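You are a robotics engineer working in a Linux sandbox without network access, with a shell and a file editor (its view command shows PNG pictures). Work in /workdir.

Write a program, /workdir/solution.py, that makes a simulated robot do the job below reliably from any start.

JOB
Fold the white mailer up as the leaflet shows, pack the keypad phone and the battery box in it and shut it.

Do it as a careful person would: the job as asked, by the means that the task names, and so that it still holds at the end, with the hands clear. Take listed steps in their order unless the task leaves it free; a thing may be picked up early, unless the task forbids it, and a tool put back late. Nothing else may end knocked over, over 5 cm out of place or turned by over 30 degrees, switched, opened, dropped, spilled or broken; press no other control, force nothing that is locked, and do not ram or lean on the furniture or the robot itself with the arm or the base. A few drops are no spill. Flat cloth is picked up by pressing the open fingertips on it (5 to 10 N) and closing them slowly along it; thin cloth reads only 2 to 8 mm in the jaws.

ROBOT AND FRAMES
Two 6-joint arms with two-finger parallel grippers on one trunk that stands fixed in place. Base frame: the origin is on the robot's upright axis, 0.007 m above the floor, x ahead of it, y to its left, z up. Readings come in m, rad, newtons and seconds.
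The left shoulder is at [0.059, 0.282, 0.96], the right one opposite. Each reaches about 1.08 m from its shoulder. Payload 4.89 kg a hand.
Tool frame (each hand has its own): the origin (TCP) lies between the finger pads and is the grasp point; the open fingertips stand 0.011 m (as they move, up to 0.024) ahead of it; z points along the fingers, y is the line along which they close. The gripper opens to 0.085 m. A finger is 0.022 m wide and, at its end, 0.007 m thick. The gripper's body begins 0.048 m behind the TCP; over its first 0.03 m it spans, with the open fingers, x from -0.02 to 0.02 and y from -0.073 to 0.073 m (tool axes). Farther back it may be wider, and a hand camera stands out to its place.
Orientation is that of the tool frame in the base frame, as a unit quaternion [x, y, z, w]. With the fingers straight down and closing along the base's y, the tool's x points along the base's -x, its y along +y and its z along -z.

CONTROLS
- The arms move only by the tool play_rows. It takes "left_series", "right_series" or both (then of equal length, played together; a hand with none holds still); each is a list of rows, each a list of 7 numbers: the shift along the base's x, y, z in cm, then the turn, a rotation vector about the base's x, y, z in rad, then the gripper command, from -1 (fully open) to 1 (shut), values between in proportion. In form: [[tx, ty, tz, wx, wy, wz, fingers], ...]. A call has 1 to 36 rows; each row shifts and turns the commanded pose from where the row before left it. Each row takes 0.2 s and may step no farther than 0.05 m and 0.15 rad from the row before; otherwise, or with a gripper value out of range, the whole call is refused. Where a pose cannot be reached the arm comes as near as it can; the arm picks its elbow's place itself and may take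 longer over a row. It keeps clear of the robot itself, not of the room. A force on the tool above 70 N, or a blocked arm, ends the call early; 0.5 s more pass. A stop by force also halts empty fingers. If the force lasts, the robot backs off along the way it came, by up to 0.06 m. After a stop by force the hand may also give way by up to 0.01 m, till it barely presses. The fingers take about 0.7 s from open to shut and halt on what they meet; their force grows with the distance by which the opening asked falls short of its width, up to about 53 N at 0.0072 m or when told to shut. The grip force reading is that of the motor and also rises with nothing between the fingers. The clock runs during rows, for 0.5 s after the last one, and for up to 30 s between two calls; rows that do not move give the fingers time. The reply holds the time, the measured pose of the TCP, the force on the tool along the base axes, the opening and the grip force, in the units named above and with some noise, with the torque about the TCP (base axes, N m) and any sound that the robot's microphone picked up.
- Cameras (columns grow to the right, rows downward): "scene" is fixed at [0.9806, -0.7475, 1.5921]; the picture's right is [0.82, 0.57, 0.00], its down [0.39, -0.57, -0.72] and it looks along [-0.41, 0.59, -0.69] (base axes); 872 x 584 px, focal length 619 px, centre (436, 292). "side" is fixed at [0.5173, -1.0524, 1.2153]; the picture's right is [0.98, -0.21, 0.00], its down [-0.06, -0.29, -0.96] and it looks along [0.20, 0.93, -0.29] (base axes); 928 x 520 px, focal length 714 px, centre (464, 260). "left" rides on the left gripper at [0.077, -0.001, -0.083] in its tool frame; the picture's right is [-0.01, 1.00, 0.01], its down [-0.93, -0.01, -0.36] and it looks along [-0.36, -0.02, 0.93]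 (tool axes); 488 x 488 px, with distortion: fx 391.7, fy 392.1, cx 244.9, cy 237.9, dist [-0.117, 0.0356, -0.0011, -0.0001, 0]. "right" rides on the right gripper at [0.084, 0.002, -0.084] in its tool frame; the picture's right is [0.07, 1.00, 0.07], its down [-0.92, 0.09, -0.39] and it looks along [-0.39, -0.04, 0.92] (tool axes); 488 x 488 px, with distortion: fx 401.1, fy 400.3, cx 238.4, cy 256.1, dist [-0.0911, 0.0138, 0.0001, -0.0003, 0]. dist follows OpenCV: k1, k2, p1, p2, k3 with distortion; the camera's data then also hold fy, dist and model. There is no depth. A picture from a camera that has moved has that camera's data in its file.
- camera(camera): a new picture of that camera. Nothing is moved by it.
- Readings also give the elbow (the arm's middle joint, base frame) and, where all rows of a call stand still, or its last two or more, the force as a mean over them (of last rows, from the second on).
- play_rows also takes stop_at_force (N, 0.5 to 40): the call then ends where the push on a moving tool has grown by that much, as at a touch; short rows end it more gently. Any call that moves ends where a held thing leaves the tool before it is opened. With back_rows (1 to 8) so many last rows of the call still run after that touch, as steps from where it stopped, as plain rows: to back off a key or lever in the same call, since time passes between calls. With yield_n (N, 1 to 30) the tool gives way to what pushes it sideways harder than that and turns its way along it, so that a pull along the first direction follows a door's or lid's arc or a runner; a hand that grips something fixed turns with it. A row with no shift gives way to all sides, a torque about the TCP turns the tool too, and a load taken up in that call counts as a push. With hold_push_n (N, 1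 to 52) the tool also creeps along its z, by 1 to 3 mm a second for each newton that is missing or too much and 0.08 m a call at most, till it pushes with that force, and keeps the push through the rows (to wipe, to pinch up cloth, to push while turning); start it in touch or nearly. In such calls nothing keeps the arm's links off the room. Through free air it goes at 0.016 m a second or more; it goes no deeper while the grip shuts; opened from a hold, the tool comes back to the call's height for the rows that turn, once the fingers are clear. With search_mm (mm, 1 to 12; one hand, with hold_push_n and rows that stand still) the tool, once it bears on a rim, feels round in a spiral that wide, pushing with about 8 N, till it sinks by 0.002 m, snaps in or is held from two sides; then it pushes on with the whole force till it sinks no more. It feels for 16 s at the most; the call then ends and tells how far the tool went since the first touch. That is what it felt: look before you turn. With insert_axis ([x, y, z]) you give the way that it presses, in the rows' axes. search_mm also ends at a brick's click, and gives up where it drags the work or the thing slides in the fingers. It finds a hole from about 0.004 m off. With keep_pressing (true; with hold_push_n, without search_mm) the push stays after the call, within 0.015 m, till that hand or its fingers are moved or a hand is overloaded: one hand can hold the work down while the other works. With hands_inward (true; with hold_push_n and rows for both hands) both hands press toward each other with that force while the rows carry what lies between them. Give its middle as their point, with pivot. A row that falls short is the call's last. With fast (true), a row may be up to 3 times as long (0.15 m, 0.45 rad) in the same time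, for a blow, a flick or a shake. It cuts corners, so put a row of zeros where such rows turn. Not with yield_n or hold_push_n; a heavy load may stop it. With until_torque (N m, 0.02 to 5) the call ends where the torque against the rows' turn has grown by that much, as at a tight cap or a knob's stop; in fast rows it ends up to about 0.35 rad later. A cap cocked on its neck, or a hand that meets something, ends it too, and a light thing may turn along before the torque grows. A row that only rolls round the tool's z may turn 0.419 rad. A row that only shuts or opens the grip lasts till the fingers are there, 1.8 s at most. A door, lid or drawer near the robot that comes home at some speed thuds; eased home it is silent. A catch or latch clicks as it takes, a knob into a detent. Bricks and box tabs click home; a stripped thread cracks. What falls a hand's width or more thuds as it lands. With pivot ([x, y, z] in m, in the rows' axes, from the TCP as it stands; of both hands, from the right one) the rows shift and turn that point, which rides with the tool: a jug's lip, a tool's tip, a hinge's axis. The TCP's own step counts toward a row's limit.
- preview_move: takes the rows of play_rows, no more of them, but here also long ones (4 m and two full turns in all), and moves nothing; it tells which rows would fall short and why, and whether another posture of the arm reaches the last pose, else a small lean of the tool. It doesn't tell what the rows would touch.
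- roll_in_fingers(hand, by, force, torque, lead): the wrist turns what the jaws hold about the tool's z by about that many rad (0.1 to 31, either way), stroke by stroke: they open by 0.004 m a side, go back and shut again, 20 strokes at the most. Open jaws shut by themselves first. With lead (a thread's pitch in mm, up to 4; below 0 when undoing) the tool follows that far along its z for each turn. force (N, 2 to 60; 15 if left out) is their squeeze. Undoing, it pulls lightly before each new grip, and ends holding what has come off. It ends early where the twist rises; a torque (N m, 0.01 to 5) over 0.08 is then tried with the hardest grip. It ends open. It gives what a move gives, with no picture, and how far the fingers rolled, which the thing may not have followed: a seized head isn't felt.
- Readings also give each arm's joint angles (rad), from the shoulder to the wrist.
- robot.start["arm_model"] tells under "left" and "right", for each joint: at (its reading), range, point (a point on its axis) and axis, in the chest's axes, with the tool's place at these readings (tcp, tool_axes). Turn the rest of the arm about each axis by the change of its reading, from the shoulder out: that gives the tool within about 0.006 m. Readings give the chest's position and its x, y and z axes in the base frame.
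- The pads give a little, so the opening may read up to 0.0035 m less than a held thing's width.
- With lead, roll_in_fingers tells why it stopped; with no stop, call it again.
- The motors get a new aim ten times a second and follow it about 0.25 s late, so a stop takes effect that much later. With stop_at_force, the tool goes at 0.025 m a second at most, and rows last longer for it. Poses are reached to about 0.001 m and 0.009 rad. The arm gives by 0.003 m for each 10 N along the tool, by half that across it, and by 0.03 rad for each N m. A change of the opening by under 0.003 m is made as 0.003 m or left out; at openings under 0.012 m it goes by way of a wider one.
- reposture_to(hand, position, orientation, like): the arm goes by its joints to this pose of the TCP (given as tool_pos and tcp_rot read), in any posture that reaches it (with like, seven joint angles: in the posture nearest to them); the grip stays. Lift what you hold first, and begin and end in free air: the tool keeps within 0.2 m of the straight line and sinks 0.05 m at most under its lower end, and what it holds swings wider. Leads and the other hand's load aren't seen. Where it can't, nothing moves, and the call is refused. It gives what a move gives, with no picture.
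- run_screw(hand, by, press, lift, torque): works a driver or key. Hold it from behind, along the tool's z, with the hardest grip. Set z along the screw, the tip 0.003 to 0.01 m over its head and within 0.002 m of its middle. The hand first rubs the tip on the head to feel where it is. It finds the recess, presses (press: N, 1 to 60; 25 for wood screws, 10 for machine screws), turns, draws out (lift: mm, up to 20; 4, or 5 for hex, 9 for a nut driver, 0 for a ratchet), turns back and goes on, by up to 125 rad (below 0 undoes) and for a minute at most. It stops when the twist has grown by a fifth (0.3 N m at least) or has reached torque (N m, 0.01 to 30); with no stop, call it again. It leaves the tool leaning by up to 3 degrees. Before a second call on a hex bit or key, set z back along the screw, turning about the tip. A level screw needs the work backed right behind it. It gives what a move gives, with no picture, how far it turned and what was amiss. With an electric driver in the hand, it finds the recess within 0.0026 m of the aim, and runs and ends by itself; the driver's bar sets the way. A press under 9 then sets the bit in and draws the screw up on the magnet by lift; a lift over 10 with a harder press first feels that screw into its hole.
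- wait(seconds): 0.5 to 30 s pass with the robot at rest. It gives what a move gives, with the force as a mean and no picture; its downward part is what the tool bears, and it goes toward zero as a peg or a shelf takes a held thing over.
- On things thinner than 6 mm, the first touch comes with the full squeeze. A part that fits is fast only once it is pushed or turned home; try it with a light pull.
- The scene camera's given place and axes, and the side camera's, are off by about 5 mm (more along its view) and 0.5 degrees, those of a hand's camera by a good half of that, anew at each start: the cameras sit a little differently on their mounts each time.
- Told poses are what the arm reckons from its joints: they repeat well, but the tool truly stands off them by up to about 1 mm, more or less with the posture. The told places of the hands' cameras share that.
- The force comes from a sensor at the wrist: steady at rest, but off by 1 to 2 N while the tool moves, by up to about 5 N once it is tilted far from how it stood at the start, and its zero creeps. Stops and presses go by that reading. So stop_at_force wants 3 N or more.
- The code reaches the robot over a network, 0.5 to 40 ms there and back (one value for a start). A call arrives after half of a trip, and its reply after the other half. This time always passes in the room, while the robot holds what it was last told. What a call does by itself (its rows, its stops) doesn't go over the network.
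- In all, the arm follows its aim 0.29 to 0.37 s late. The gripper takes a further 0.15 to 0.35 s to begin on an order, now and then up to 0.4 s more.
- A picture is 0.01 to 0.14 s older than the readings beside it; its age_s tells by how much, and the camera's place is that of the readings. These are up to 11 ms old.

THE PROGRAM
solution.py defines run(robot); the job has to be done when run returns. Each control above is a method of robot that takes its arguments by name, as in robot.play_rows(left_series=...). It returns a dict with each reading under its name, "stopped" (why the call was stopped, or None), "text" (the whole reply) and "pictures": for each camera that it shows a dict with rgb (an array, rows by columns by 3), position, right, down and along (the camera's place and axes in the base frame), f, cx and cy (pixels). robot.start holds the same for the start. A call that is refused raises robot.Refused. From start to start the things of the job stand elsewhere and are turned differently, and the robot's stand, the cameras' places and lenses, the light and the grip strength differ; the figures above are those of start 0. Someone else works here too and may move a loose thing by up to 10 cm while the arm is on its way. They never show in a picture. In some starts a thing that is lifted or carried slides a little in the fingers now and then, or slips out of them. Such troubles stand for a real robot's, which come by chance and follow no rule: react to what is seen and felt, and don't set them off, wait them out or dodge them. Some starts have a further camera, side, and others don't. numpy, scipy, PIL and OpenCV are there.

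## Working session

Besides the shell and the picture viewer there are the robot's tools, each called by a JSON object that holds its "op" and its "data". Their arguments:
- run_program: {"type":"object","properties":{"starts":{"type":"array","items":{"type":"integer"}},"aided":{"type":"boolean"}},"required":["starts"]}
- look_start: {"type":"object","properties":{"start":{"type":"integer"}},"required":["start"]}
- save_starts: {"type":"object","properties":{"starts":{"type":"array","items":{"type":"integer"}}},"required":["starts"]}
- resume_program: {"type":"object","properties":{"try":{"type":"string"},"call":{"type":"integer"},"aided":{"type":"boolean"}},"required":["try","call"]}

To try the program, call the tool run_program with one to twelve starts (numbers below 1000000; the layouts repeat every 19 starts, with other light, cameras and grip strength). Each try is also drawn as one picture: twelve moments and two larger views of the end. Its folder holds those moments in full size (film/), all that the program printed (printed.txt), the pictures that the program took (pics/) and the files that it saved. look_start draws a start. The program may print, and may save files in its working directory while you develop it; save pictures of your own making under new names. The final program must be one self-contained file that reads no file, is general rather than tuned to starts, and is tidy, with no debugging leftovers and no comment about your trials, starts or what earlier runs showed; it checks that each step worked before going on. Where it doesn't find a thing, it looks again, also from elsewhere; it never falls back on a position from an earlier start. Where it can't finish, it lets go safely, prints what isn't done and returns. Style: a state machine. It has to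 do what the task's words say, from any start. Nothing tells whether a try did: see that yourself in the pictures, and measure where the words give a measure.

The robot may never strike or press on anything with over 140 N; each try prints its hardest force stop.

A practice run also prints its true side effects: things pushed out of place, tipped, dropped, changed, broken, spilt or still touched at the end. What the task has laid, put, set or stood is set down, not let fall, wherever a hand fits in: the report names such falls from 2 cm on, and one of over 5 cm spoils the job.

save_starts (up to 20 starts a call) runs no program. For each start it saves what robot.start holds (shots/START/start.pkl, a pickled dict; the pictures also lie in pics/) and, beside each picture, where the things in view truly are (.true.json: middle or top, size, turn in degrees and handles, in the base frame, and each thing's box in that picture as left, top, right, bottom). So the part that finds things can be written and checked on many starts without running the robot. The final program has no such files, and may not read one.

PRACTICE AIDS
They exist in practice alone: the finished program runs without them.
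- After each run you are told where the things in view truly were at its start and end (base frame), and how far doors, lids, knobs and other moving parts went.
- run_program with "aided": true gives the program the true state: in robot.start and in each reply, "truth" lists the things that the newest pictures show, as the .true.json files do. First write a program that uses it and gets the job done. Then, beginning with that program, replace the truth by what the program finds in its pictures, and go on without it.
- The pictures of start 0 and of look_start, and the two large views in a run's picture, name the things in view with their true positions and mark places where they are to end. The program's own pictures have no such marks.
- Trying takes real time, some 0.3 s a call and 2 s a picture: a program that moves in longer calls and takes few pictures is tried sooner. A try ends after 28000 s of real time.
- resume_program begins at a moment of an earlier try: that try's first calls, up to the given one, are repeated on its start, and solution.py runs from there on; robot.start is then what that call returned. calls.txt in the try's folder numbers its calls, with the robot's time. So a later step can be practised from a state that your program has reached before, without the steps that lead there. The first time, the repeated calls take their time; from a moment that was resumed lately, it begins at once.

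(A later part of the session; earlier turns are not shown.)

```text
truly, at the end (base frame, m): white mailer left wall top middle [0.672, 0.225, 0.808], turned to 93.2 degrees (shut 90.0, open 0.0); white mailer right wall top middle [0.615, 0.054, 0.808], turned to 90.0 degrees (shut 90.0, open 0.0); white mailer left outer wall middle [0.673, 0.228, 0.778], turned to 89.5 degrees (shut 90.0, open 0.0); white mailer left lid wing middle [0.669, 0.215, 0.784], turned to 94.3 degrees (shut 90.0, open 0.0); white mailer right outer wall middle [0.614, 0.05, 0.778], turned to 89.5 degrees (shut 90.0, open 0.0); white mailer right lid wing middle [0.619, 0.062, 0.784], turned to 92.8 degrees (shut 90.0, open 0.0); white mailer left inner wall middle [0.67, 0.221, 0.778], turned to 86.1 degrees (shut 90.0, open 0.0); white mailer right inner wall middle [0.617, 0.057, 0.779], turned to 89.3 degrees (shut 90.0, open 0.0); white mailer lid middle [0.644, 0.139, 0.805], turned to 91.5 degrees (shut 90.0, open 0.0); white mailer front wall middle [0.592, 0.156, 0.778], turned to 89.3 degrees (shut 90.0, open 0.0); white mailer tuck flap middle [0.595, 0.155, 0.777], turned to 88.1 degrees (shut 90.0, open 0.0); white mailer back wall middle [0.694, 0.123, 0.778], turned to 91.1 degrees (shut 90.0, open 0.0); leaflet middle [0.956, 0.425, 0.88], turned -38.0 degrees; light switch rocker middle [0.802, 0.69, 1.2], turned to 7.0 degrees (shut -7.0, open 7.0)
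truly, parts that move: white mailer left lid wing turns from 90 (shut) to 0 (open) degrees: 0 at the start, 0 to 163.1 on the way, 94.3 at the end; white mailer right lid wing turns from 90 (shut) to 0 (open) degrees: 0 at the start, 0 to 160.3 on the way, 92.8 at the end; white mailer left back ear turns from 90 (shut) to 0 (open) degrees: 0 at the start, -16.3 to 160.8 on the way, 89.5 at the end; white mailer right back ear turns from 90 (shut) to 0 (open) degrees: 0 at the start, -16.3 to 158.2 on the way, 89.5 at the end; white mailer left inner wall turns from 90 (shut) to 0 (open) degrees: 0 at the start, 0 to 107.1 on the way, 86.1 at the end; white mailer left wall top turns from 90 (shut) to 0 (open) degrees: 0 at the start, 0 to 99 on the way, 93.2 at the end; white mailer tuck flap turns from 90 (shut) to 0 (open) degrees: -0 at the start, -0.4 to 121.7 on the way, 88.1 at the end; white mailer right inner wall turns from 90 (shut) to 0 (open) degrees: 0 at the start, 0 to 111.3 on the way, 89.3 at the end
fold_front: a hand did not get through: stopped in row 11 (right hand): the force on the tool passed its limit at 70 N (the readings are from after the stop); the commanded pose is now the measured one
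The mailer is folded, packed and shut.

start 106: the program ran to its end; ended at 802 s after 398 calls; force stops 0; side effects: none; picture: runs/070_start106/film.png
truly, at the start (base frame, m): white mailer middle [0.721, 0.044, 0.745], turned -17.0 degrees; keypad phone middle [0.631, 0.356, 0.752], turned -45.0 degrees; white mailer inside top [0.722, 0.048, 0.747], turned -17.0 degrees; battery box middle [0.931, -0.228, 0.753], turned 113.0 degrees; white mailer left lid wing middle [0.672, 0.233, 0.745], turned to 0.0 degrees (shut 90.0, open 0.0); white mailer front wall middle [0.696, -0.036, 0.745], turned to 0.0 degrees (shut 90.0, open 0.0); white mailer tuck flap middle [0.794, 0.276, 0.745], turned to -0.0 degrees (shut 90.0, open 0.0); white mailer right front ear middle [0.805, -0.069, 0.745], turned to -0.0 degrees (shut 90.0, open 0.0); white mailer left back ear middle [0.637, 0.156, 0.745], turned to 0.0 degrees (shut 90.0, open 0.0); white mailer left front ear middle [0.588, -0.001, 0.745], turned to -0.0 degrees (shut 90.0, open 0.0); white mailer lid middle [0.771, 0.202, 0.745], turned to -0.0 degrees (shut 90.0, open 0.0); leaflet middle [0.944, 0.34, 0.877], turned -43.0 degrees; white mailer back wall middle [0.746, 0.124, 0.745], turned to -0.0 degrees (shut 90.0, open 0.0); white mailer right outer wall middle [0.839, 0.007, 0.745], turned to -0.0 degrees (shut 90.0, open 0.0); light switch rocker middle [0.887, 0.601, 1.197], turned to 7.0 degrees (shut -7.0, open 7.0); white mailer left wall top middle [0.572, 0.09, 0.745], turned to 0.0 degrees (shut 90.0, open 0.0)
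truly, at the end (base frame, m): white mailer right wall top middle [0.659, -0.026, 0.804], turned to 89.9 degrees (shut 90.0, open 0.0); white mailer left wall top middle [0.667, 0.154, 0.804], turned to 93.4 degrees (shut 90.0, open 0.0); white mailer right outer wall middle [0.659, -0.03, 0.775], turned to 89.5 degrees (shut 90.0, open 0.0); white mailer left outer wall middle [0.667, 0.157, 0.775], turned to 89.5 degrees (shut 90.0, open 0.0); white mailer right lid wing middle [0.661, -0.017, 0.781], turned to 94.1 degrees (shut 90.0, open 0.0); white mailer left lid wing middle [0.668, 0.144, 0.781], turned to 93.4 degrees (shut 90.0, open 0.0); white mailer right inner wall middle [0.66, -0.023, 0.775], turned to 89.4 degrees (shut 90.0, open 0.0); white mailer left inner wall middle [0.667, 0.15, 0.775], turned to 85.9 degrees (shut 90.0, open 0.0); white mailer lid middle [0.664, 0.064, 0.802], turned to 91.5 degrees (shut 90.0, open 0.0); white mailer front wall middle [0.609, 0.066, 0.775], turned to 89.3 degrees (shut 90.0, open 0.0); white mailer tuck flap middle [0.612, 0.066, 0.774], turned to 88.1 degrees (shut 90.0, open 0.0); white mailer back wall middle [0.717, 0.061, 0.775], turned to 91.0 degrees (shut 90.0, open 0.0); leaflet middle [0.944, 0.34, 0.877], turned -43.0 degrees; light switch rocker middle [0.887, 0.601, 1.197], turned to 7.0 degrees (shut -7.0, open 7.0)
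truly, parts that move: white mailer left lid wing turns from 90 (shut) to 0 (open) degrees: 0 at the start, 0 to 161.9 on the way, 93.4 at the end; white mailer front wall turns from 90 (shut) to 0 (open) degrees: 0 at the start, 0 to 144.4 on the way, 89.3 at the end; white mailer tuck flap turns from 90 (shut) to 0 (open) degrees: -0 at the start, -0.4 to 121.5 on the way, 88.1 at the end; white mailer right front ear turns from 90 (shut) to 0 (open) degrees: -0 at the start, -22.3 to 162 on the way, 89.5 at the end; white mailer left back ear turns from 90 (shut) to 0 (open) degrees: 0 at the start, -16.3 to 158.9 on the way, 89.5 at the end; white mailer left front ear turns from 90 (shut) to 0 (open) degrees: -0 at the start, -22.3 to 161.2 on the way, 89.5 at the end; white mailer lid turns from 90 (shut) to 0 (open) degrees: -0 at the start, -43.2 to 91.5 on the way, 91.5 at the end; white mailer back wall turns from 90 (shut) to 0 (open) degrees: -0 at the start, -0 to 143.6 on the way, 91 at the end
The mailer is folded, packed and shut.

start 107: the program ran to its end; ended at 804 s after 400 calls; force stops 0; side effects: none; picture: runs/070_start107/film.png
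truly, at the start (base frame, m): white mailer middle [0.78, -0.203, 0.737], turned -10.0 degrees; keypad phone middle [0.882, -0.388, 0.744], turned 118.0 degrees; white mailer inside top [0.781, -0.199, 0.739], turned -10.0 degrees; battery box middle [0.605, 0.142, 0.744], turned -171.0 degrees; white mailer left lid wing middle [0.707, -0.021, 0.737], turned to 0.0 degrees (shut 90.0, open 0.0); white mailer tuck flap middle [0.823, 0.037, 0.737], turned to -0.0 degrees (shut 90.0, open 0.0); white mailer lid middle [0.809, -0.04, 0.737], turned to -0.0 degrees (shut 90.0, open 0.0); white mailer left back ear middle [0.683, -0.102, 0.737], turned to 0.0 degrees (shut 90.0, open 0.0); white mailer left front ear middle [0.654, -0.264, 0.737], turned to -0.0 degrees (shut 90.0, open 0.0); white mailer back wall middle [0.795, -0.121, 0.737], turned to -0.0 degrees (shut 90.0, open 0.0); leaflet middle [1.036, 0.101, 0.868], turned -50.0 degrees; white mailer right lid wing middle [0.911, -0.058, 0.737], turned to 0.0 degrees (shut 90.0, open 0.0); white mailer front wall middle [0.766, -0.285, 0.737], turned to 0.0 degrees (shut 90.0, open 0.0); white mailer left wall top middle [0.627, -0.176, 0.737], turned to 0.0 degrees (shut 90.0, open 0.0); white mailer left inner wall middle [0.595, -0.17, 0.737], turned to 0.0 degrees (shut 90.0, open 0.0); white mailer left outer wall middle [0.659, -0.181, 0.737], turned to -0.0 degrees (shut 90.0, open 0.0)
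truly, at the end (base frame, m): white mailer right wall top middle [0.655, -0.153, 0.796], turned to 90.9 degrees (shut 90.0, open 0.0); white mailer left wall top middle [0.644, 0.027, 0.796], turned to 91.0 degrees (shut 90.0, open 0.0); white mailer right outer wall middle [0.655, -0.156, 0.767], turned to 89.5 degrees (shut 90.0, open 0.0); white mailer left outer wall middle [0.644, 0.031, 0.767], turned to 89.5 degrees (shut 90.0, open 0.0); white mailer right lid wing middle [0.655, -0.144, 0.772], turned to 92.6 degrees (shut 90.0, open 0.0); white mailer left lid wing middle [0.646, 0.018, 0.772], turned to 94.3 degrees (shut 90.0, open 0.0); white mailer right inner wall middle [0.654, -0.149, 0.767], turned to 88.4 degrees (shut 90.0, open 0.0); white mailer left inner wall middle [0.645, 0.023, 0.767], turned to 88.3 degrees (shut 90.0, open 0.0); white mailer lid middle [0.65, -0.063, 0.794], turned to 91.5 degrees (shut 90.0, open 0.0); white mailer front wall middle [0.595, -0.066, 0.767], turned to 89.3 degrees (shut 90.0, open 0.0); white mailer tuck flap middle [0.598, -0.066, 0.766], turned to 88.1 degrees (shut 90.0, open 0.0); white mailer back wall middle [0.703, -0.06, 0.767], turned to 91.1 degrees (shut 90.0, open 0.0)
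truly, parts that move: white mailer left lid wing turns from 90 (shut) to 0 (open) degrees: 0 at the start, 0 to 163.5 on the way, 94.3 at the end; white mailer tuck flap turns from 90 (shut) to 0 (open) degrees: -0 at the start, -0.6 to 122.2 on the way, 88.1 at the end; white mailer lid turns from 90 (shut) to 0 (open) degrees: -0 at the start, -44.5 to 91.5 on the way, 91.5 at the end; white mailer left back ear turns from 90 (shut) to 0 (open) degrees: 0 at the start, -17.7 to 161.9 on the way, 89.8 at the end; white mailer left front ear turns from 90 (shut) to 0 (open) degrees: -0 at the start, -23.9 to 160.1 on the way, 89.7 at the end; white mailer back wall turns from 90 (shut) to 0 (open) degrees: -0 at the start, -0 to 144.2 on the way, 91.1 at the end; white mailer right lid wing turns from 90 (shut) to 0 (open) degrees: 0 at the start, 0 to 160.4 on the way, 92.6 at the end; white mailer front wall turns from 90 (shut) to 0 (open) degrees: 0 at the start, 0 to 145 on the way, 89.3 at the end
make_room: the battery box has been moved
The mailer is folded, packed and shut.

start 108: the program ran to its end; ended at 789 s after 391 calls; force stops 0; side effects: none; picture: runs/070_start108/film.png
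truly, at the start (base frame, m): white mailer middle [0.578, -0.27, 0.749], turned -53.0 degrees; keypad phone middle [0.429, 0.064, 0.755], turned -90.0 degrees; white mailer inside top [0.581, -0.268, 0.751], turned -53.0 degrees; battery box middle [0.905, -0.33, 0.757], turned 69.0 degrees; white mailer right front ear middle [0.582, -0.41, 0.749], turned to -0.0 degrees (shut 90.0, open 0.0); white mailer left lid wing middle [0.647, -0.087, 0.749], turned to 0.0 degrees (shut 90.0, open 0.0); white mailer right inner wall middle [0.692, -0.42, 0.749], turned to 0.0 degrees (shut 90.0, open 0.0); white mailer right wall top middle [0.673, -0.394, 0.749], turned to 0.0 degrees (shut 90.0, open 0.0); white mailer left back ear middle [0.574, -0.13, 0.749], turned to 0.0 degrees (shut 90.0, open 0.0); white mailer right outer wall middle [0.653, -0.368, 0.749], turned to -0.0 degrees (shut 90.0, open 0.0); white mailer left inner wall middle [0.464, -0.121, 0.749], turned to 0.0 degrees (shut 90.0, open 0.0); white mailer left wall top middle [0.483, -0.147, 0.749], turned to 0.0 degrees (shut 90.0, open 0.0); white mailer front wall middle [0.512, -0.321, 0.749], turned to -0.0 degrees (shut 90.0, open 0.0); leaflet middle [0.847, 0.149, 0.88], turned -48.0 degrees; white mailer left outer wall middle [0.503, -0.173, 0.749], turned to -0.0 degrees (shut 90.0, open 0.0); white mailer lid middle [0.709, -0.17, 0.749], turned to -0.0 degrees (shut 90.0, open 0.0)
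truly, at the end (base frame, m): white mailer right wall top middle [0.594, -0.181, 0.808], turned to 93.0 degrees (shut 90.0, open 0.0); white mailer left wall top middle [0.615, -0.002, 0.808], turned to 91.7 degrees (shut 90.0, open 0.0); white mailer right outer wall middle [0.594, -0.184, 0.779], turned to 89.5 degrees (shut 90.0, open 0.0); white mailer left outer wall middle [0.616, 0.002, 0.779], turned to 89.5 degrees (shut 90.0, open 0.0); white mailer right lid wing middle [0.596, -0.171, 0.784], turned to 93.7 degrees (shut 90.0, open 0.0); white mailer left lid wing middle [0.615, -0.011, 0.784], turned to 94.0 degrees (shut 90.0, open 0.0); white mailer right inner wall middle [0.595, -0.177, 0.779], turned to 86.3 degrees (shut 90.0, open 0.0); white mailer left inner wall middle [0.615, -0.005, 0.779], turned to 87.6 degrees (shut 90.0, open 0.0); white mailer lid middle [0.605, -0.091, 0.806], turned to 91.5 degrees (shut 90.0, open 0.0); leaflet middle [0.847, 0.149, 0.88], turned -48.0 degrees; white mailer front wall middle [0.551, -0.085, 0.779], turned to 89.4 degrees (shut 90.0, open 0.0); white mailer tuck flap middle [0.554, -0.085, 0.778], turned to 88.1 degrees (shut 90.0, open 0.0); white mailer back wall middle [0.658, -0.098, 0.779], turned to 91.1 degrees (shut 90.0, open 0.0); light switch rocker middle [0.829, 0.375, 1.201], turned to 7.0 degrees (shut -7.0, open 7.0)
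truly, parts that move: white mailer right front ear turns from 90 (shut) to 0 (open) degrees: -0 at the start, -22.5 to 161.5 on the way, 89.5 at the end; white mailer left lid wing turns from 90 (shut) to 0 (open) degrees: 0 at the start, 0 to 162.2 on the way, 94 at the end; white mailer right inner wall turns from 90 (shut) to 0 (open) degrees: 0 at the start, 0 to 115.5 on the way, 86.3 at the end; white mailer right wall top turns from 90 (shut) to 0 (open) degrees: 0 at the start, 0 to 94.3 on the way, 93 at the end; white mailer left back ear turns from 90 (shut) to 0 (open) degrees: 0 at the start, -18.5 to 160.6 on the way, 89.5 at the end; white mailer right outer wall turns from 90 (shut) to 0 (open) degrees: -0 at the start, -0 to 90.5 on the way, 89.5 at the end; white mailer left inner wall turns from 90 (shut) to 0 (open) degrees: 0 at the start, 0 to 107.8 on the way, 87.6 at the end; white mailer left wall top turns from 90 (shut) to 0 (open) degrees: 0 at the start, 0 to 99.1 on the way, 91.7 at the end
pack: a hand did not get through: stopped in row 6 (right hand): the force on the tool changed by as much as was asked; the commanded pose now lies on the row's line, as far along as the tool got
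The mailer is folded, packed and shut.

start 109: the program ran to its end; ended at 827 s after 412 calls; force stops 0; side effects: none; picture: runs/070_start109/film.png
truly, at the start (base frame, m): white mailer middle [0.656, -0.272, 0.734], turned -19.0 degrees; keypad phone middle [0.483, -0.034, 0.74], turned -167.0 degrees; white mailer inside top [0.658, -0.268, 0.736], turned -19.0 degrees; battery box middle [0.866, -0.502, 0.742], turned -142.0 degrees; white mailer left lid wing middle [0.612, -0.082, 0.734], turned to 0.0 degrees (shut 90.0, open 0.0); white mailer front wall middle [0.629, -0.351, 0.734], turned to 0.0 degrees (shut 90.0, open 0.0); white mailer tuck flap middle [0.735, -0.041, 0.734], turned to -0.0 degrees (shut 90.0, open 0.0); white mailer left back ear middle [0.575, -0.158, 0.734], turned to 0.0 degrees (shut 90.0, open 0.0); white mailer left front ear middle [0.522, -0.313, 0.734], turned to -0.0 degrees (shut 90.0, open 0.0); white mailer lid middle [0.71, -0.115, 0.734], turned to -0.0 degrees (shut 90.0, open 0.0); white mailer right front ear middle [0.737, -0.387, 0.734], turned to -0.0 degrees (shut 90.0, open 0.0); white mailer left inner wall middle [0.478, -0.211, 0.734], turned to 0.0 degrees (shut 90.0, open 0.0); white mailer back wall middle [0.683, -0.193, 0.734], turned to -0.0 degrees (shut 90.0, open 0.0); white mailer left wall top middle [0.509, -0.222, 0.734], turned to 0.0 degrees (shut 90.0, open 0.0); white mailer left outer wall middle [0.54, -0.232, 0.734], turned to -0.0 degrees (shut 90.0, open 0.0); white mailer right lid wing middle [0.808, -0.148, 0.734], turned to 0.0 degrees (shut 90.0, open 0.0)
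truly, at the end (base frame, m): white mailer middle [0.538, -0.034, 0.734], turned -104.0 degrees; white mailer left wall top middle [0.559, 0.053, 0.793], turned to 93.3 degrees (shut 90.0, open 0.0); white mailer right wall top middle [0.516, -0.122, 0.793], turned to 91.7 degrees (shut 90.0, open 0.0); white mailer left outer wall middle [0.56, 0.056, 0.764], turned to 89.5 degrees (shut 90.0, open 0.0); white mailer right outer wall middle [0.515, -0.125, 0.764], turned to 89.5 degrees (shut 90.0, open 0.0); white mailer left lid wing middle [0.558, 0.044, 0.77], turned to 94.2 degrees (shut 90.0, open 0.0); white mailer right lid wing middle [0.519, -0.113, 0.77], turned to 93.0 degrees (shut 90.0, open 0.0); white mailer left inner wall middle [0.558, 0.05, 0.764], turned to 86.0 degrees (shut 90.0, open 0.0); white mailer right inner wall middle [0.517, -0.118, 0.764], turned to 87.6 degrees (shut 90.0, open 0.0); white mailer lid middle [0.538, -0.034, 0.791], turned to 91.5 degrees (shut 90.0, open 0.0); white mailer front wall middle [0.485, -0.021, 0.764], turned to 89.3 degrees (shut 90.0, open 0.0); white mailer tuck flap middle [0.488, -0.022, 0.763], turned to 88.1 degrees (shut 90.0, open 0.0); white mailer back wall middle [0.59, -0.047, 0.764], turned to 91.1 degrees (shut 90.0, open 0.0); light switch rocker middle [0.917, 0.27, 1.186], turned to 7.0 degrees (shut -7.0, open 7.0)
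truly, parts that move: white mailer left lid wing turns from 90 (shut) to 0 (open) degrees: 0 at the start, 0 to 162.8 on the way, 94.2 at the end; white mailer front wall turns from 90 (shut) to 0 (open) degrees: 0 at the start, 0 to 145.4 on the way, 89.3 at the end; white mailer tuck flap turns from 90 (shut) to 0 (open) degrees: -0 at the start, -0.6 to 134.3 on the way, 88.1 at the end; white mailer left back ear turns from 90 (shut) to 0 (open) degrees: 0 at the start, -18.5 to 160 on the way, 89.5 at the end; white mailer left front ear turns from 90 (shut) to 0 (open) degrees: -0 at the start, -25.1 to 162.3 on the way, 89.5 at the end; white mailer lid turns from 90 (shut) to 0 (open) degrees: -0 at the start, -42.9 to 91.5 on the way, 91.5 at the end; white mailer right front ear turns from 90 (shut) to 0 (open) degrees: -0 at the start, -25.1 to 160.1 on the way, 89.5 at the end; white mailer left inner wall turns from 90 (shut) to 0 (open) degrees: 0 at the start, 0 to 100.7 on the way, 86 at the end
The mailer is folded, packed and shut.

start 110: the program ran to its end; ended at 844 s after 398 calls; force stops 0; side effects: none; picture: runs/070_start110/film.png
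truly, at the start (base frame, m): white mailer middle [0.719, 0.017, 0.75], turned 120.0 degrees; keypad phone middle [0.768, -0.261, 0.757], turned 57.0 degrees; white mailer inside top [0.715, 0.015, 0.751], turned 120.0 degrees; battery box middle [0.491, 0.265, 0.757], turned -75.0 degrees; white mailer tuck flap middle [0.507, -0.104, 0.75], turned to -0.0 degrees (shut 90.0, open 0.0); white mailer left lid wing middle [0.626, -0.155, 0.75], turned to 0.0 degrees (shut 90.0, open 0.0); white mailer right inner wall middle [0.625, 0.18, 0.75], turned to 0.0 degrees (shut 90.0, open 0.0); white mailer right wall top middle [0.641, 0.152, 0.75], turned to 0.0 degrees (shut 90.0, open 0.0); white mailer right outer wall middle [0.658, 0.124, 0.75], turned to -0.0 degrees (shut 90.0, open 0.0); white mailer right back ear middle [0.591, 0.075, 0.75], turned to 0.0 degrees (shut 90.0, open 0.0); white mailer lid middle [0.575, -0.065, 0.75], turned to -0.0 degrees (shut 90.0, open 0.0); white mailer right front ear middle [0.734, 0.157, 0.75], turned to -0.0 degrees (shut 90.0, open 0.0); white mailer right lid wing middle [0.523, 0.025, 0.75], turned to 0.0 degrees (shut 90.0, open 0.0); white mailer left back ear middle [0.704, -0.122, 0.75], turned to 0.0 degrees (shut 90.0, open 0.0); white mailer back wall middle [0.646, -0.024, 0.75], turned to -0.0 degrees (shut 90.0, open 0.0); white mailer front wall middle [0.791, 0.058, 0.75], turned to 0.0 degrees (shut 90.0, open 0.0)
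truly, at the end (base frame, m): white mailer left wall top middle [0.603, 0.071, 0.809], turned to 92.6 degrees (shut 90.0, open 0.0); white mailer right wall top middle [0.598, -0.109, 0.809], turned to 89.8 degrees (shut 90.0, open 0.0); white mailer left outer wall middle [0.604, 0.075, 0.78], turned to 89.5 degrees (shut 90.0, open 0.0); white mailer right outer wall middle [0.598, -0.112, 0.78], turned to 89.5 degrees (shut 90.0, open 0.0); white mailer left lid wing middle [0.604, 0.062, 0.785], turned to 92.7 degrees (shut 90.0, open 0.0); white mailer right lid wing middle [0.599, -0.099, 0.785], turned to 94.5 degrees (shut 90.0, open 0.0); white mailer left inner wall middle [0.603, 0.068, 0.78], turned to 86.7 degrees (shut 90.0, open 0.0); white mailer right inner wall middle [0.598, -0.105, 0.78], turned to 89.5 degrees (shut 90.0, open 0.0); white mailer lid middle [0.601, -0.019, 0.807], turned to 91.5 degrees (shut 90.0, open 0.0); white mailer front wall middle [0.546, -0.017, 0.779], turned to 89.3 degrees (shut 90.0, open 0.0); white mailer tuck flap middle [0.549, -0.017, 0.778], turned to 88.1 degrees (shut 90.0, open 0.0); white mailer back wall middle [0.654, -0.021, 0.78], turned to 91.1 degrees (shut 90.0, open 0.0); leaflet middle [0.961, 0.157, 0.881], turned -57.0 degrees
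truly, parts that move: white mailer tuck flap turns from 90 (shut) to 0 (open) degrees: -0 at the start, -0.8 to 118.8 on the way, 88.1 at the end; white mailer left lid wing turns from 90 (shut) to 0 (open) degrees: 0 at the start, 0 to 160.2 on the way, 92.7 at the end; white mailer right inner wall turns from 90 (shut) to 0 (open) degrees: 0 at the start, 0 to 110.8 on the way, 89.5 at the end; white mailer right wall top turns from 90 (shut) to 0 (open) degrees: 0 at the start, 0 to 91 on the way, 89.8 at the end; white mailer right outer wall turns from 90 (shut) to 0 (open) degrees: -0 at the start, -0 to 90.5 on the way, 89.5 at the end; white mailer right back ear turns from 90 (shut) to 0 (open) degrees: 0 at the start, -18.1 to 160 on the way, 89.5 at the end; white mailer lid turns from 90 (shut) to 0 (open) degrees: -0 at the start, -43.1 to 91.5 on the way, 91.5 at the end; white mailer right front ear turns from 90 (shut) to 0 (open) degrees: -0 at the start, -21.9 to 162.9 on the way, 89.5 at the end
The mailer is folded, packed and shut.

start 111: the program ran to its end; ended at 820 s after 404 calls; force stops 0; side effects: none; picture: runs/070_start111/film.png
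truly, at the start (base frame, m): white mailer middle [0.648, 0.277, 0.751], turned -80.0 degrees; keypad phone middle [0.948, 0.108, 0.758], turned -10.0 degrees; white mailer inside top [0.651, 0.278, 0.753], turned -80.0 degrees; battery box middle [0.376, 0.281, 0.759], turned 179.0 degrees; white mailer left inner wall middle [0.614, 0.463, 0.751], turned to 0.0 degrees (shut 90.0, open 0.0); white mailer left wall top middle [0.619, 0.431, 0.751], turned to 0.0 degrees (shut 90.0, open 0.0); white mailer left outer wall middle [0.625, 0.398, 0.751], turned to -0.0 degrees (shut 90.0, open 0.0); white mailer left front ear middle [0.546, 0.374, 0.751], turned to -0.0 degrees (shut 90.0, open 0.0); white mailer left back ear middle [0.708, 0.404, 0.751], turned to 0.0 degrees (shut 90.0, open 0.0); leaflet middle [0.869, 0.528, 0.883], turned -33.0 degrees; white mailer left lid wing middle [0.792, 0.409, 0.751], turned to 0.0 degrees (shut 90.0, open 0.0); white mailer front wall middle [0.566, 0.262, 0.751], turned to 0.0 degrees (shut 90.0, open 0.0); white mailer right inner wall middle [0.682, 0.092, 0.751], turned to 0.0 degrees (shut 90.0, open 0.0); white mailer back wall middle [0.73, 0.293, 0.751], turned to -0.0 degrees (shut 90.0, open 0.0); white mailer right front ear middle [0.587, 0.151, 0.751], turned to -0.0 degrees (shut 90.0, open 0.0); white mailer right wall top middle [0.676, 0.124, 0.751], turned to 0.0 degrees (shut 90.0, open 0.0)
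truly, at the end (base frame, m): white mailer middle [0.631, 0.205, 0.751], turned -109.0 degrees; white mailer left wall top middle [0.661, 0.29, 0.81], turned to 93.4 degrees (shut 90.0, open 0.0); white mailer right wall top middle [0.601, 0.12, 0.81], turned to 89.2 degrees (shut 90.0, open 0.0); white mailer left outer wall middle [0.662, 0.293, 0.781], turned to 89.5 degrees (shut 90.0, open 0.0); white mailer right outer wall middle [0.6, 0.117, 0.781], turned to 89.5 degrees (shut 90.0, open 0.0); white mailer left lid wing middle [0.659, 0.281, 0.787], turned to 93.7 degrees (shut 90.0, open 0.0); white mailer right lid wing middle [0.605, 0.128, 0.787], turned to 93.0 degrees (shut 90.0, open 0.0); white mailer left inner wall middle [0.66, 0.287, 0.781], turned to 85.9 degrees (shut 90.0, open 0.0); white mailer right inner wall middle [0.603, 0.123, 0.782], turned to 90.1 degrees (shut 90.0, open 0.0); leaflet middle [0.869, 0.528, 0.883], turned -33.0 degrees; white mailer lid middle [0.632, 0.205, 0.808], turned to 91.4 degrees (shut 90.0, open 0.0); white mailer front wall middle [0.58, 0.223, 0.781], turned to 89.3 degrees (shut 90.0, open 0.0); white mailer tuck flap middle [0.583, 0.222, 0.78], turned to 88.2 degrees (shut 90.0, open 0.0); white mailer back wall middle [0.682, 0.187, 0.781], turned to 91.1 degrees (shut 90.0, open 0.0); light switch rocker middle [0.725, 0.786, 1.203], turned to 7.0 degrees (shut -7.0, open 7.0)
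truly, parts that move: white mailer left inner wall turns from 90 (shut) to 0 (open) degrees: 0 at the start, 0 to 106.1 on the way, 85.9 at the end; white mailer left wall top turns from 90 (shut) to 0 (open) degrees: 0 at the start, 0 to 98.2 on the way, 93.4 at the end; white mailer left outer wall turns from 90 (shut) to 0 (open) degrees: -0 at the start, -0.1 to 90.5 on the way, 89.5 at the end; white mailer left front ear turns from 90 (shut) to 0 (open) degrees: -0 at the start, -19.8 to 160.4 on the way, 89.5 at the end; white mailer left back ear turns from 90 (shut) to 0 (open) degrees: 0 at the start, -18.3 to 160.5 on the way, 89.5 at the end; white mailer left lid wing turns from 90 (shut) to 0 (open) degrees: 0 at the start, 0 to 162 on the way, 93.7 at the end; white mailer front wall turns from 90 (shut) to 0 (open) degrees: 0 at the start, 0 to 143.5 on the way, 89.3 at the end; white mailer right inner wall turns from 90 (shut) to 0 (open) degrees: 0 at the start, 0 to 111 on the way, 90.1 at the end
The mailer is folded, packed and shut.
```

```bash
cd /workdir; ls runs/070_start104 runs/070_start104/pics | tr '\n' ' ' | cut -c1-2600; echo; sed -n '222,250p' runs/070_start104/calls.txt | cut -c1-170; wc -l mc.txt
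```

```text
runs/070_start104: calls.txt film film.png pics printed.txt solution.py  runs/070_start104/pics: 000_left.json 000_left.png 000_right.json 000_right.png 000_scene.json 000_scene.png 000_side.json 000_side.png 001_scene.json 001_scene.png 002_side.json 002_side.png 006_left.json 006_left.png 010_right.json 010_right.png 012_scene.json 012_scene.png 013_side.json 013_side.png 017_left.json 017_left.png 021_right.json 021_right.png 024_left.json 024_left.png 025_right.json 025_right.png 026_scene.json 026_scene.png 027_side.json 027_side.png 036_left.json 036_left.png 037_right.json 037_right.png 038_scene.json 038_scene.png 039_side.json 039_side.png 046_right.json 046_right.png 049_right.json 049_right.png 051_right.json 051_right.png 055_left.json 055_left.png 058_left.json 058_left.png 060_left.json 060_left.png 063_scene.json 063_scene.png 064_side.json 064_side.png 066_left.json 066_left.png 067_right.json 067_right.png 068_scene.json 068_scene.png 069_side.json 069_side.png 084_left.json 084_left.png 085_right.json 085_right.png 086_scene.json 086_scene.png 087_side.json 087_side.png 102_left.json 102_left.png 103_scene.json 103_scene.png 104_side.json 104_side.png 113_left.json 113_left.png 114_scene.json 114_scene.png 115_side.json 115_side.png 132_left.json 132_left.png 133_right.json 133_right.png 134_scene.json 134_scene.png 135_side.json 135_side.png 154_left.json 154_left.png 155_right.json 155_right.png 156_scene.json 156_scene.png 157_side.json 157_side.png 175_left.json 175_left.png 176_right.json 176_right.png 177_scene.json 177_scene.png 178_side.json 178_side.png 202_left.json 202_left.png 203_right.json 203_right.png 204_scene.json 204_scene.png 205_side.json 205_side.png 236_left.json 236_left.png 237_right.json 237_right.png 238_scene.json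 238_scene.png 239_side.json 239_side.png 266_left.json 266_left.png 267_right.json 267_right.png 268_scene.json 268_scene.png 269_side.json 269_side.png 271_left.json 271_left.png 274_left.json 274_left.png 277_left.json 277_left.png 296_right.json 296_right.png 297_scene.json 297_scene.png 298_side.json 298_side.png 300_left.json 300_left.png 306_left.json 306_left.png 307_right.json 307_right.png 308_scene.json 308_scene.png 309_side.json 309_side.png 311_right.json 311_right.png 314_right.json 314_right.png 317_right.json 317_right.png 350_left.json 350_left.png 351_scene.json 351_scene.png 352_side.json 352_side.png 354_right.json 354_right.png 360_left.json 360_left.png 361_right.json 361_right.png 362_scene.json 362_scene.png 363_side.json 363_side.png 374_left.json 374_left.png 375_right.json

222 501.6 s play_rows
223 505.3 s play_rows
224 509.2 s play_rows
225 511.4 s play_rows
226 512.3 s play_rows
227 513.5 s play_rows
228 516.5 s play_rows
229 516.6 s camera
230 516.6 s camera
231 516.7 s camera
232 516.7 s camera
233 522.3 s play_rows
234 522.3 s camera
235 524.0 s play_rows
236 527.7 s play_rows
237 527.7 s camera
238 529.2 s play_rows
239 531.1 s play_rows
240 531.1 s camera
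241 532.8 s play_rows
242 534.2 s play_rows
243 535.9 s play_rows
244 537.3 s play_rows
245 538.3 s play_rows
246 539.6 s play_rows
247 541.2 s play_rows
248 542.7 s play_rows
249 543.7 s play_rows
250 545.1 s play_rows
150 mc.txt
```

View /workdir/runs/070_start104/film.png

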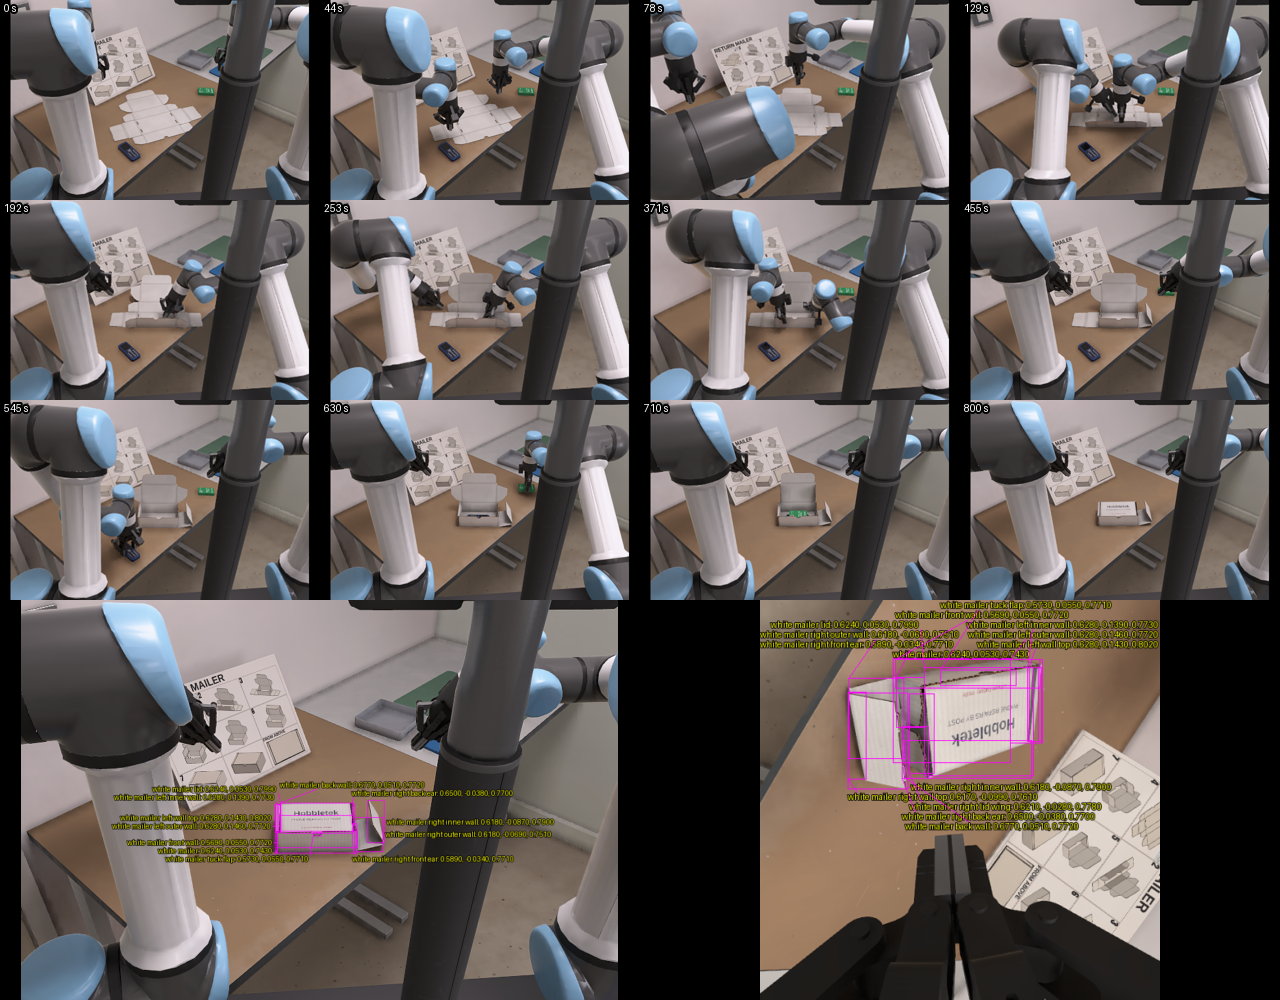

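```bash
cd /workdir && wc -l src/*.py && cat ed.py
```

```text
  248 src/a_core.py
  133 src/b_model.py
  292 src/c_vision.py
  118 src/d_table.py
  146 src/e_plan.py
  120 src/f_poses.py
  371 src/g_bench.py
  437 src/h_steps.py
  125 src/z_dev.py
 1990 total
def sub(f,a,b,n=1):
    p='/workdir/src/'+[x for x in __import__('os').listdir('/workdir/src') if x.startswith(f+'_')][0]
    s=open(p).read(); assert a in s,('missing',a[:60]); assert n!=1 or s.count(a)==1,('many',a[:60]); open(p,'w').write(s.replace(a,b))
def put(f,code):
    """replace (or append) the methods/functions given in code"""
    import re
    p='/workdir/src/'+[x for x in __import__('os').listdir('/workdir/src') if x.startswith(f+'_')][0]
    s=open(p).read(); code=code.strip('\n')+'\n'; ind=re.match(' *',code).group()
    for blk in re.split(r'\n+(?=%sdef )'%ind,code):
        blk=blk.rstrip('\n')+'\n'; name=re.match(r' *def (\w+)',blk).group(1)
        m=re.search(r'^%sdef %s\(.*\n(?:(?:%s .*)?\n)*'%(ind,name,ind),s,re.M)
        if m:
            old=m.group(); s=s[:m.start()]+blk+old[len(old.rstrip('\n'))+1:]+s[m.end():]
        else: s=s.rstrip('\n')+('\n\n' if ind else '\n\n\n')+blk
    open(p,'w').write(s)
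```

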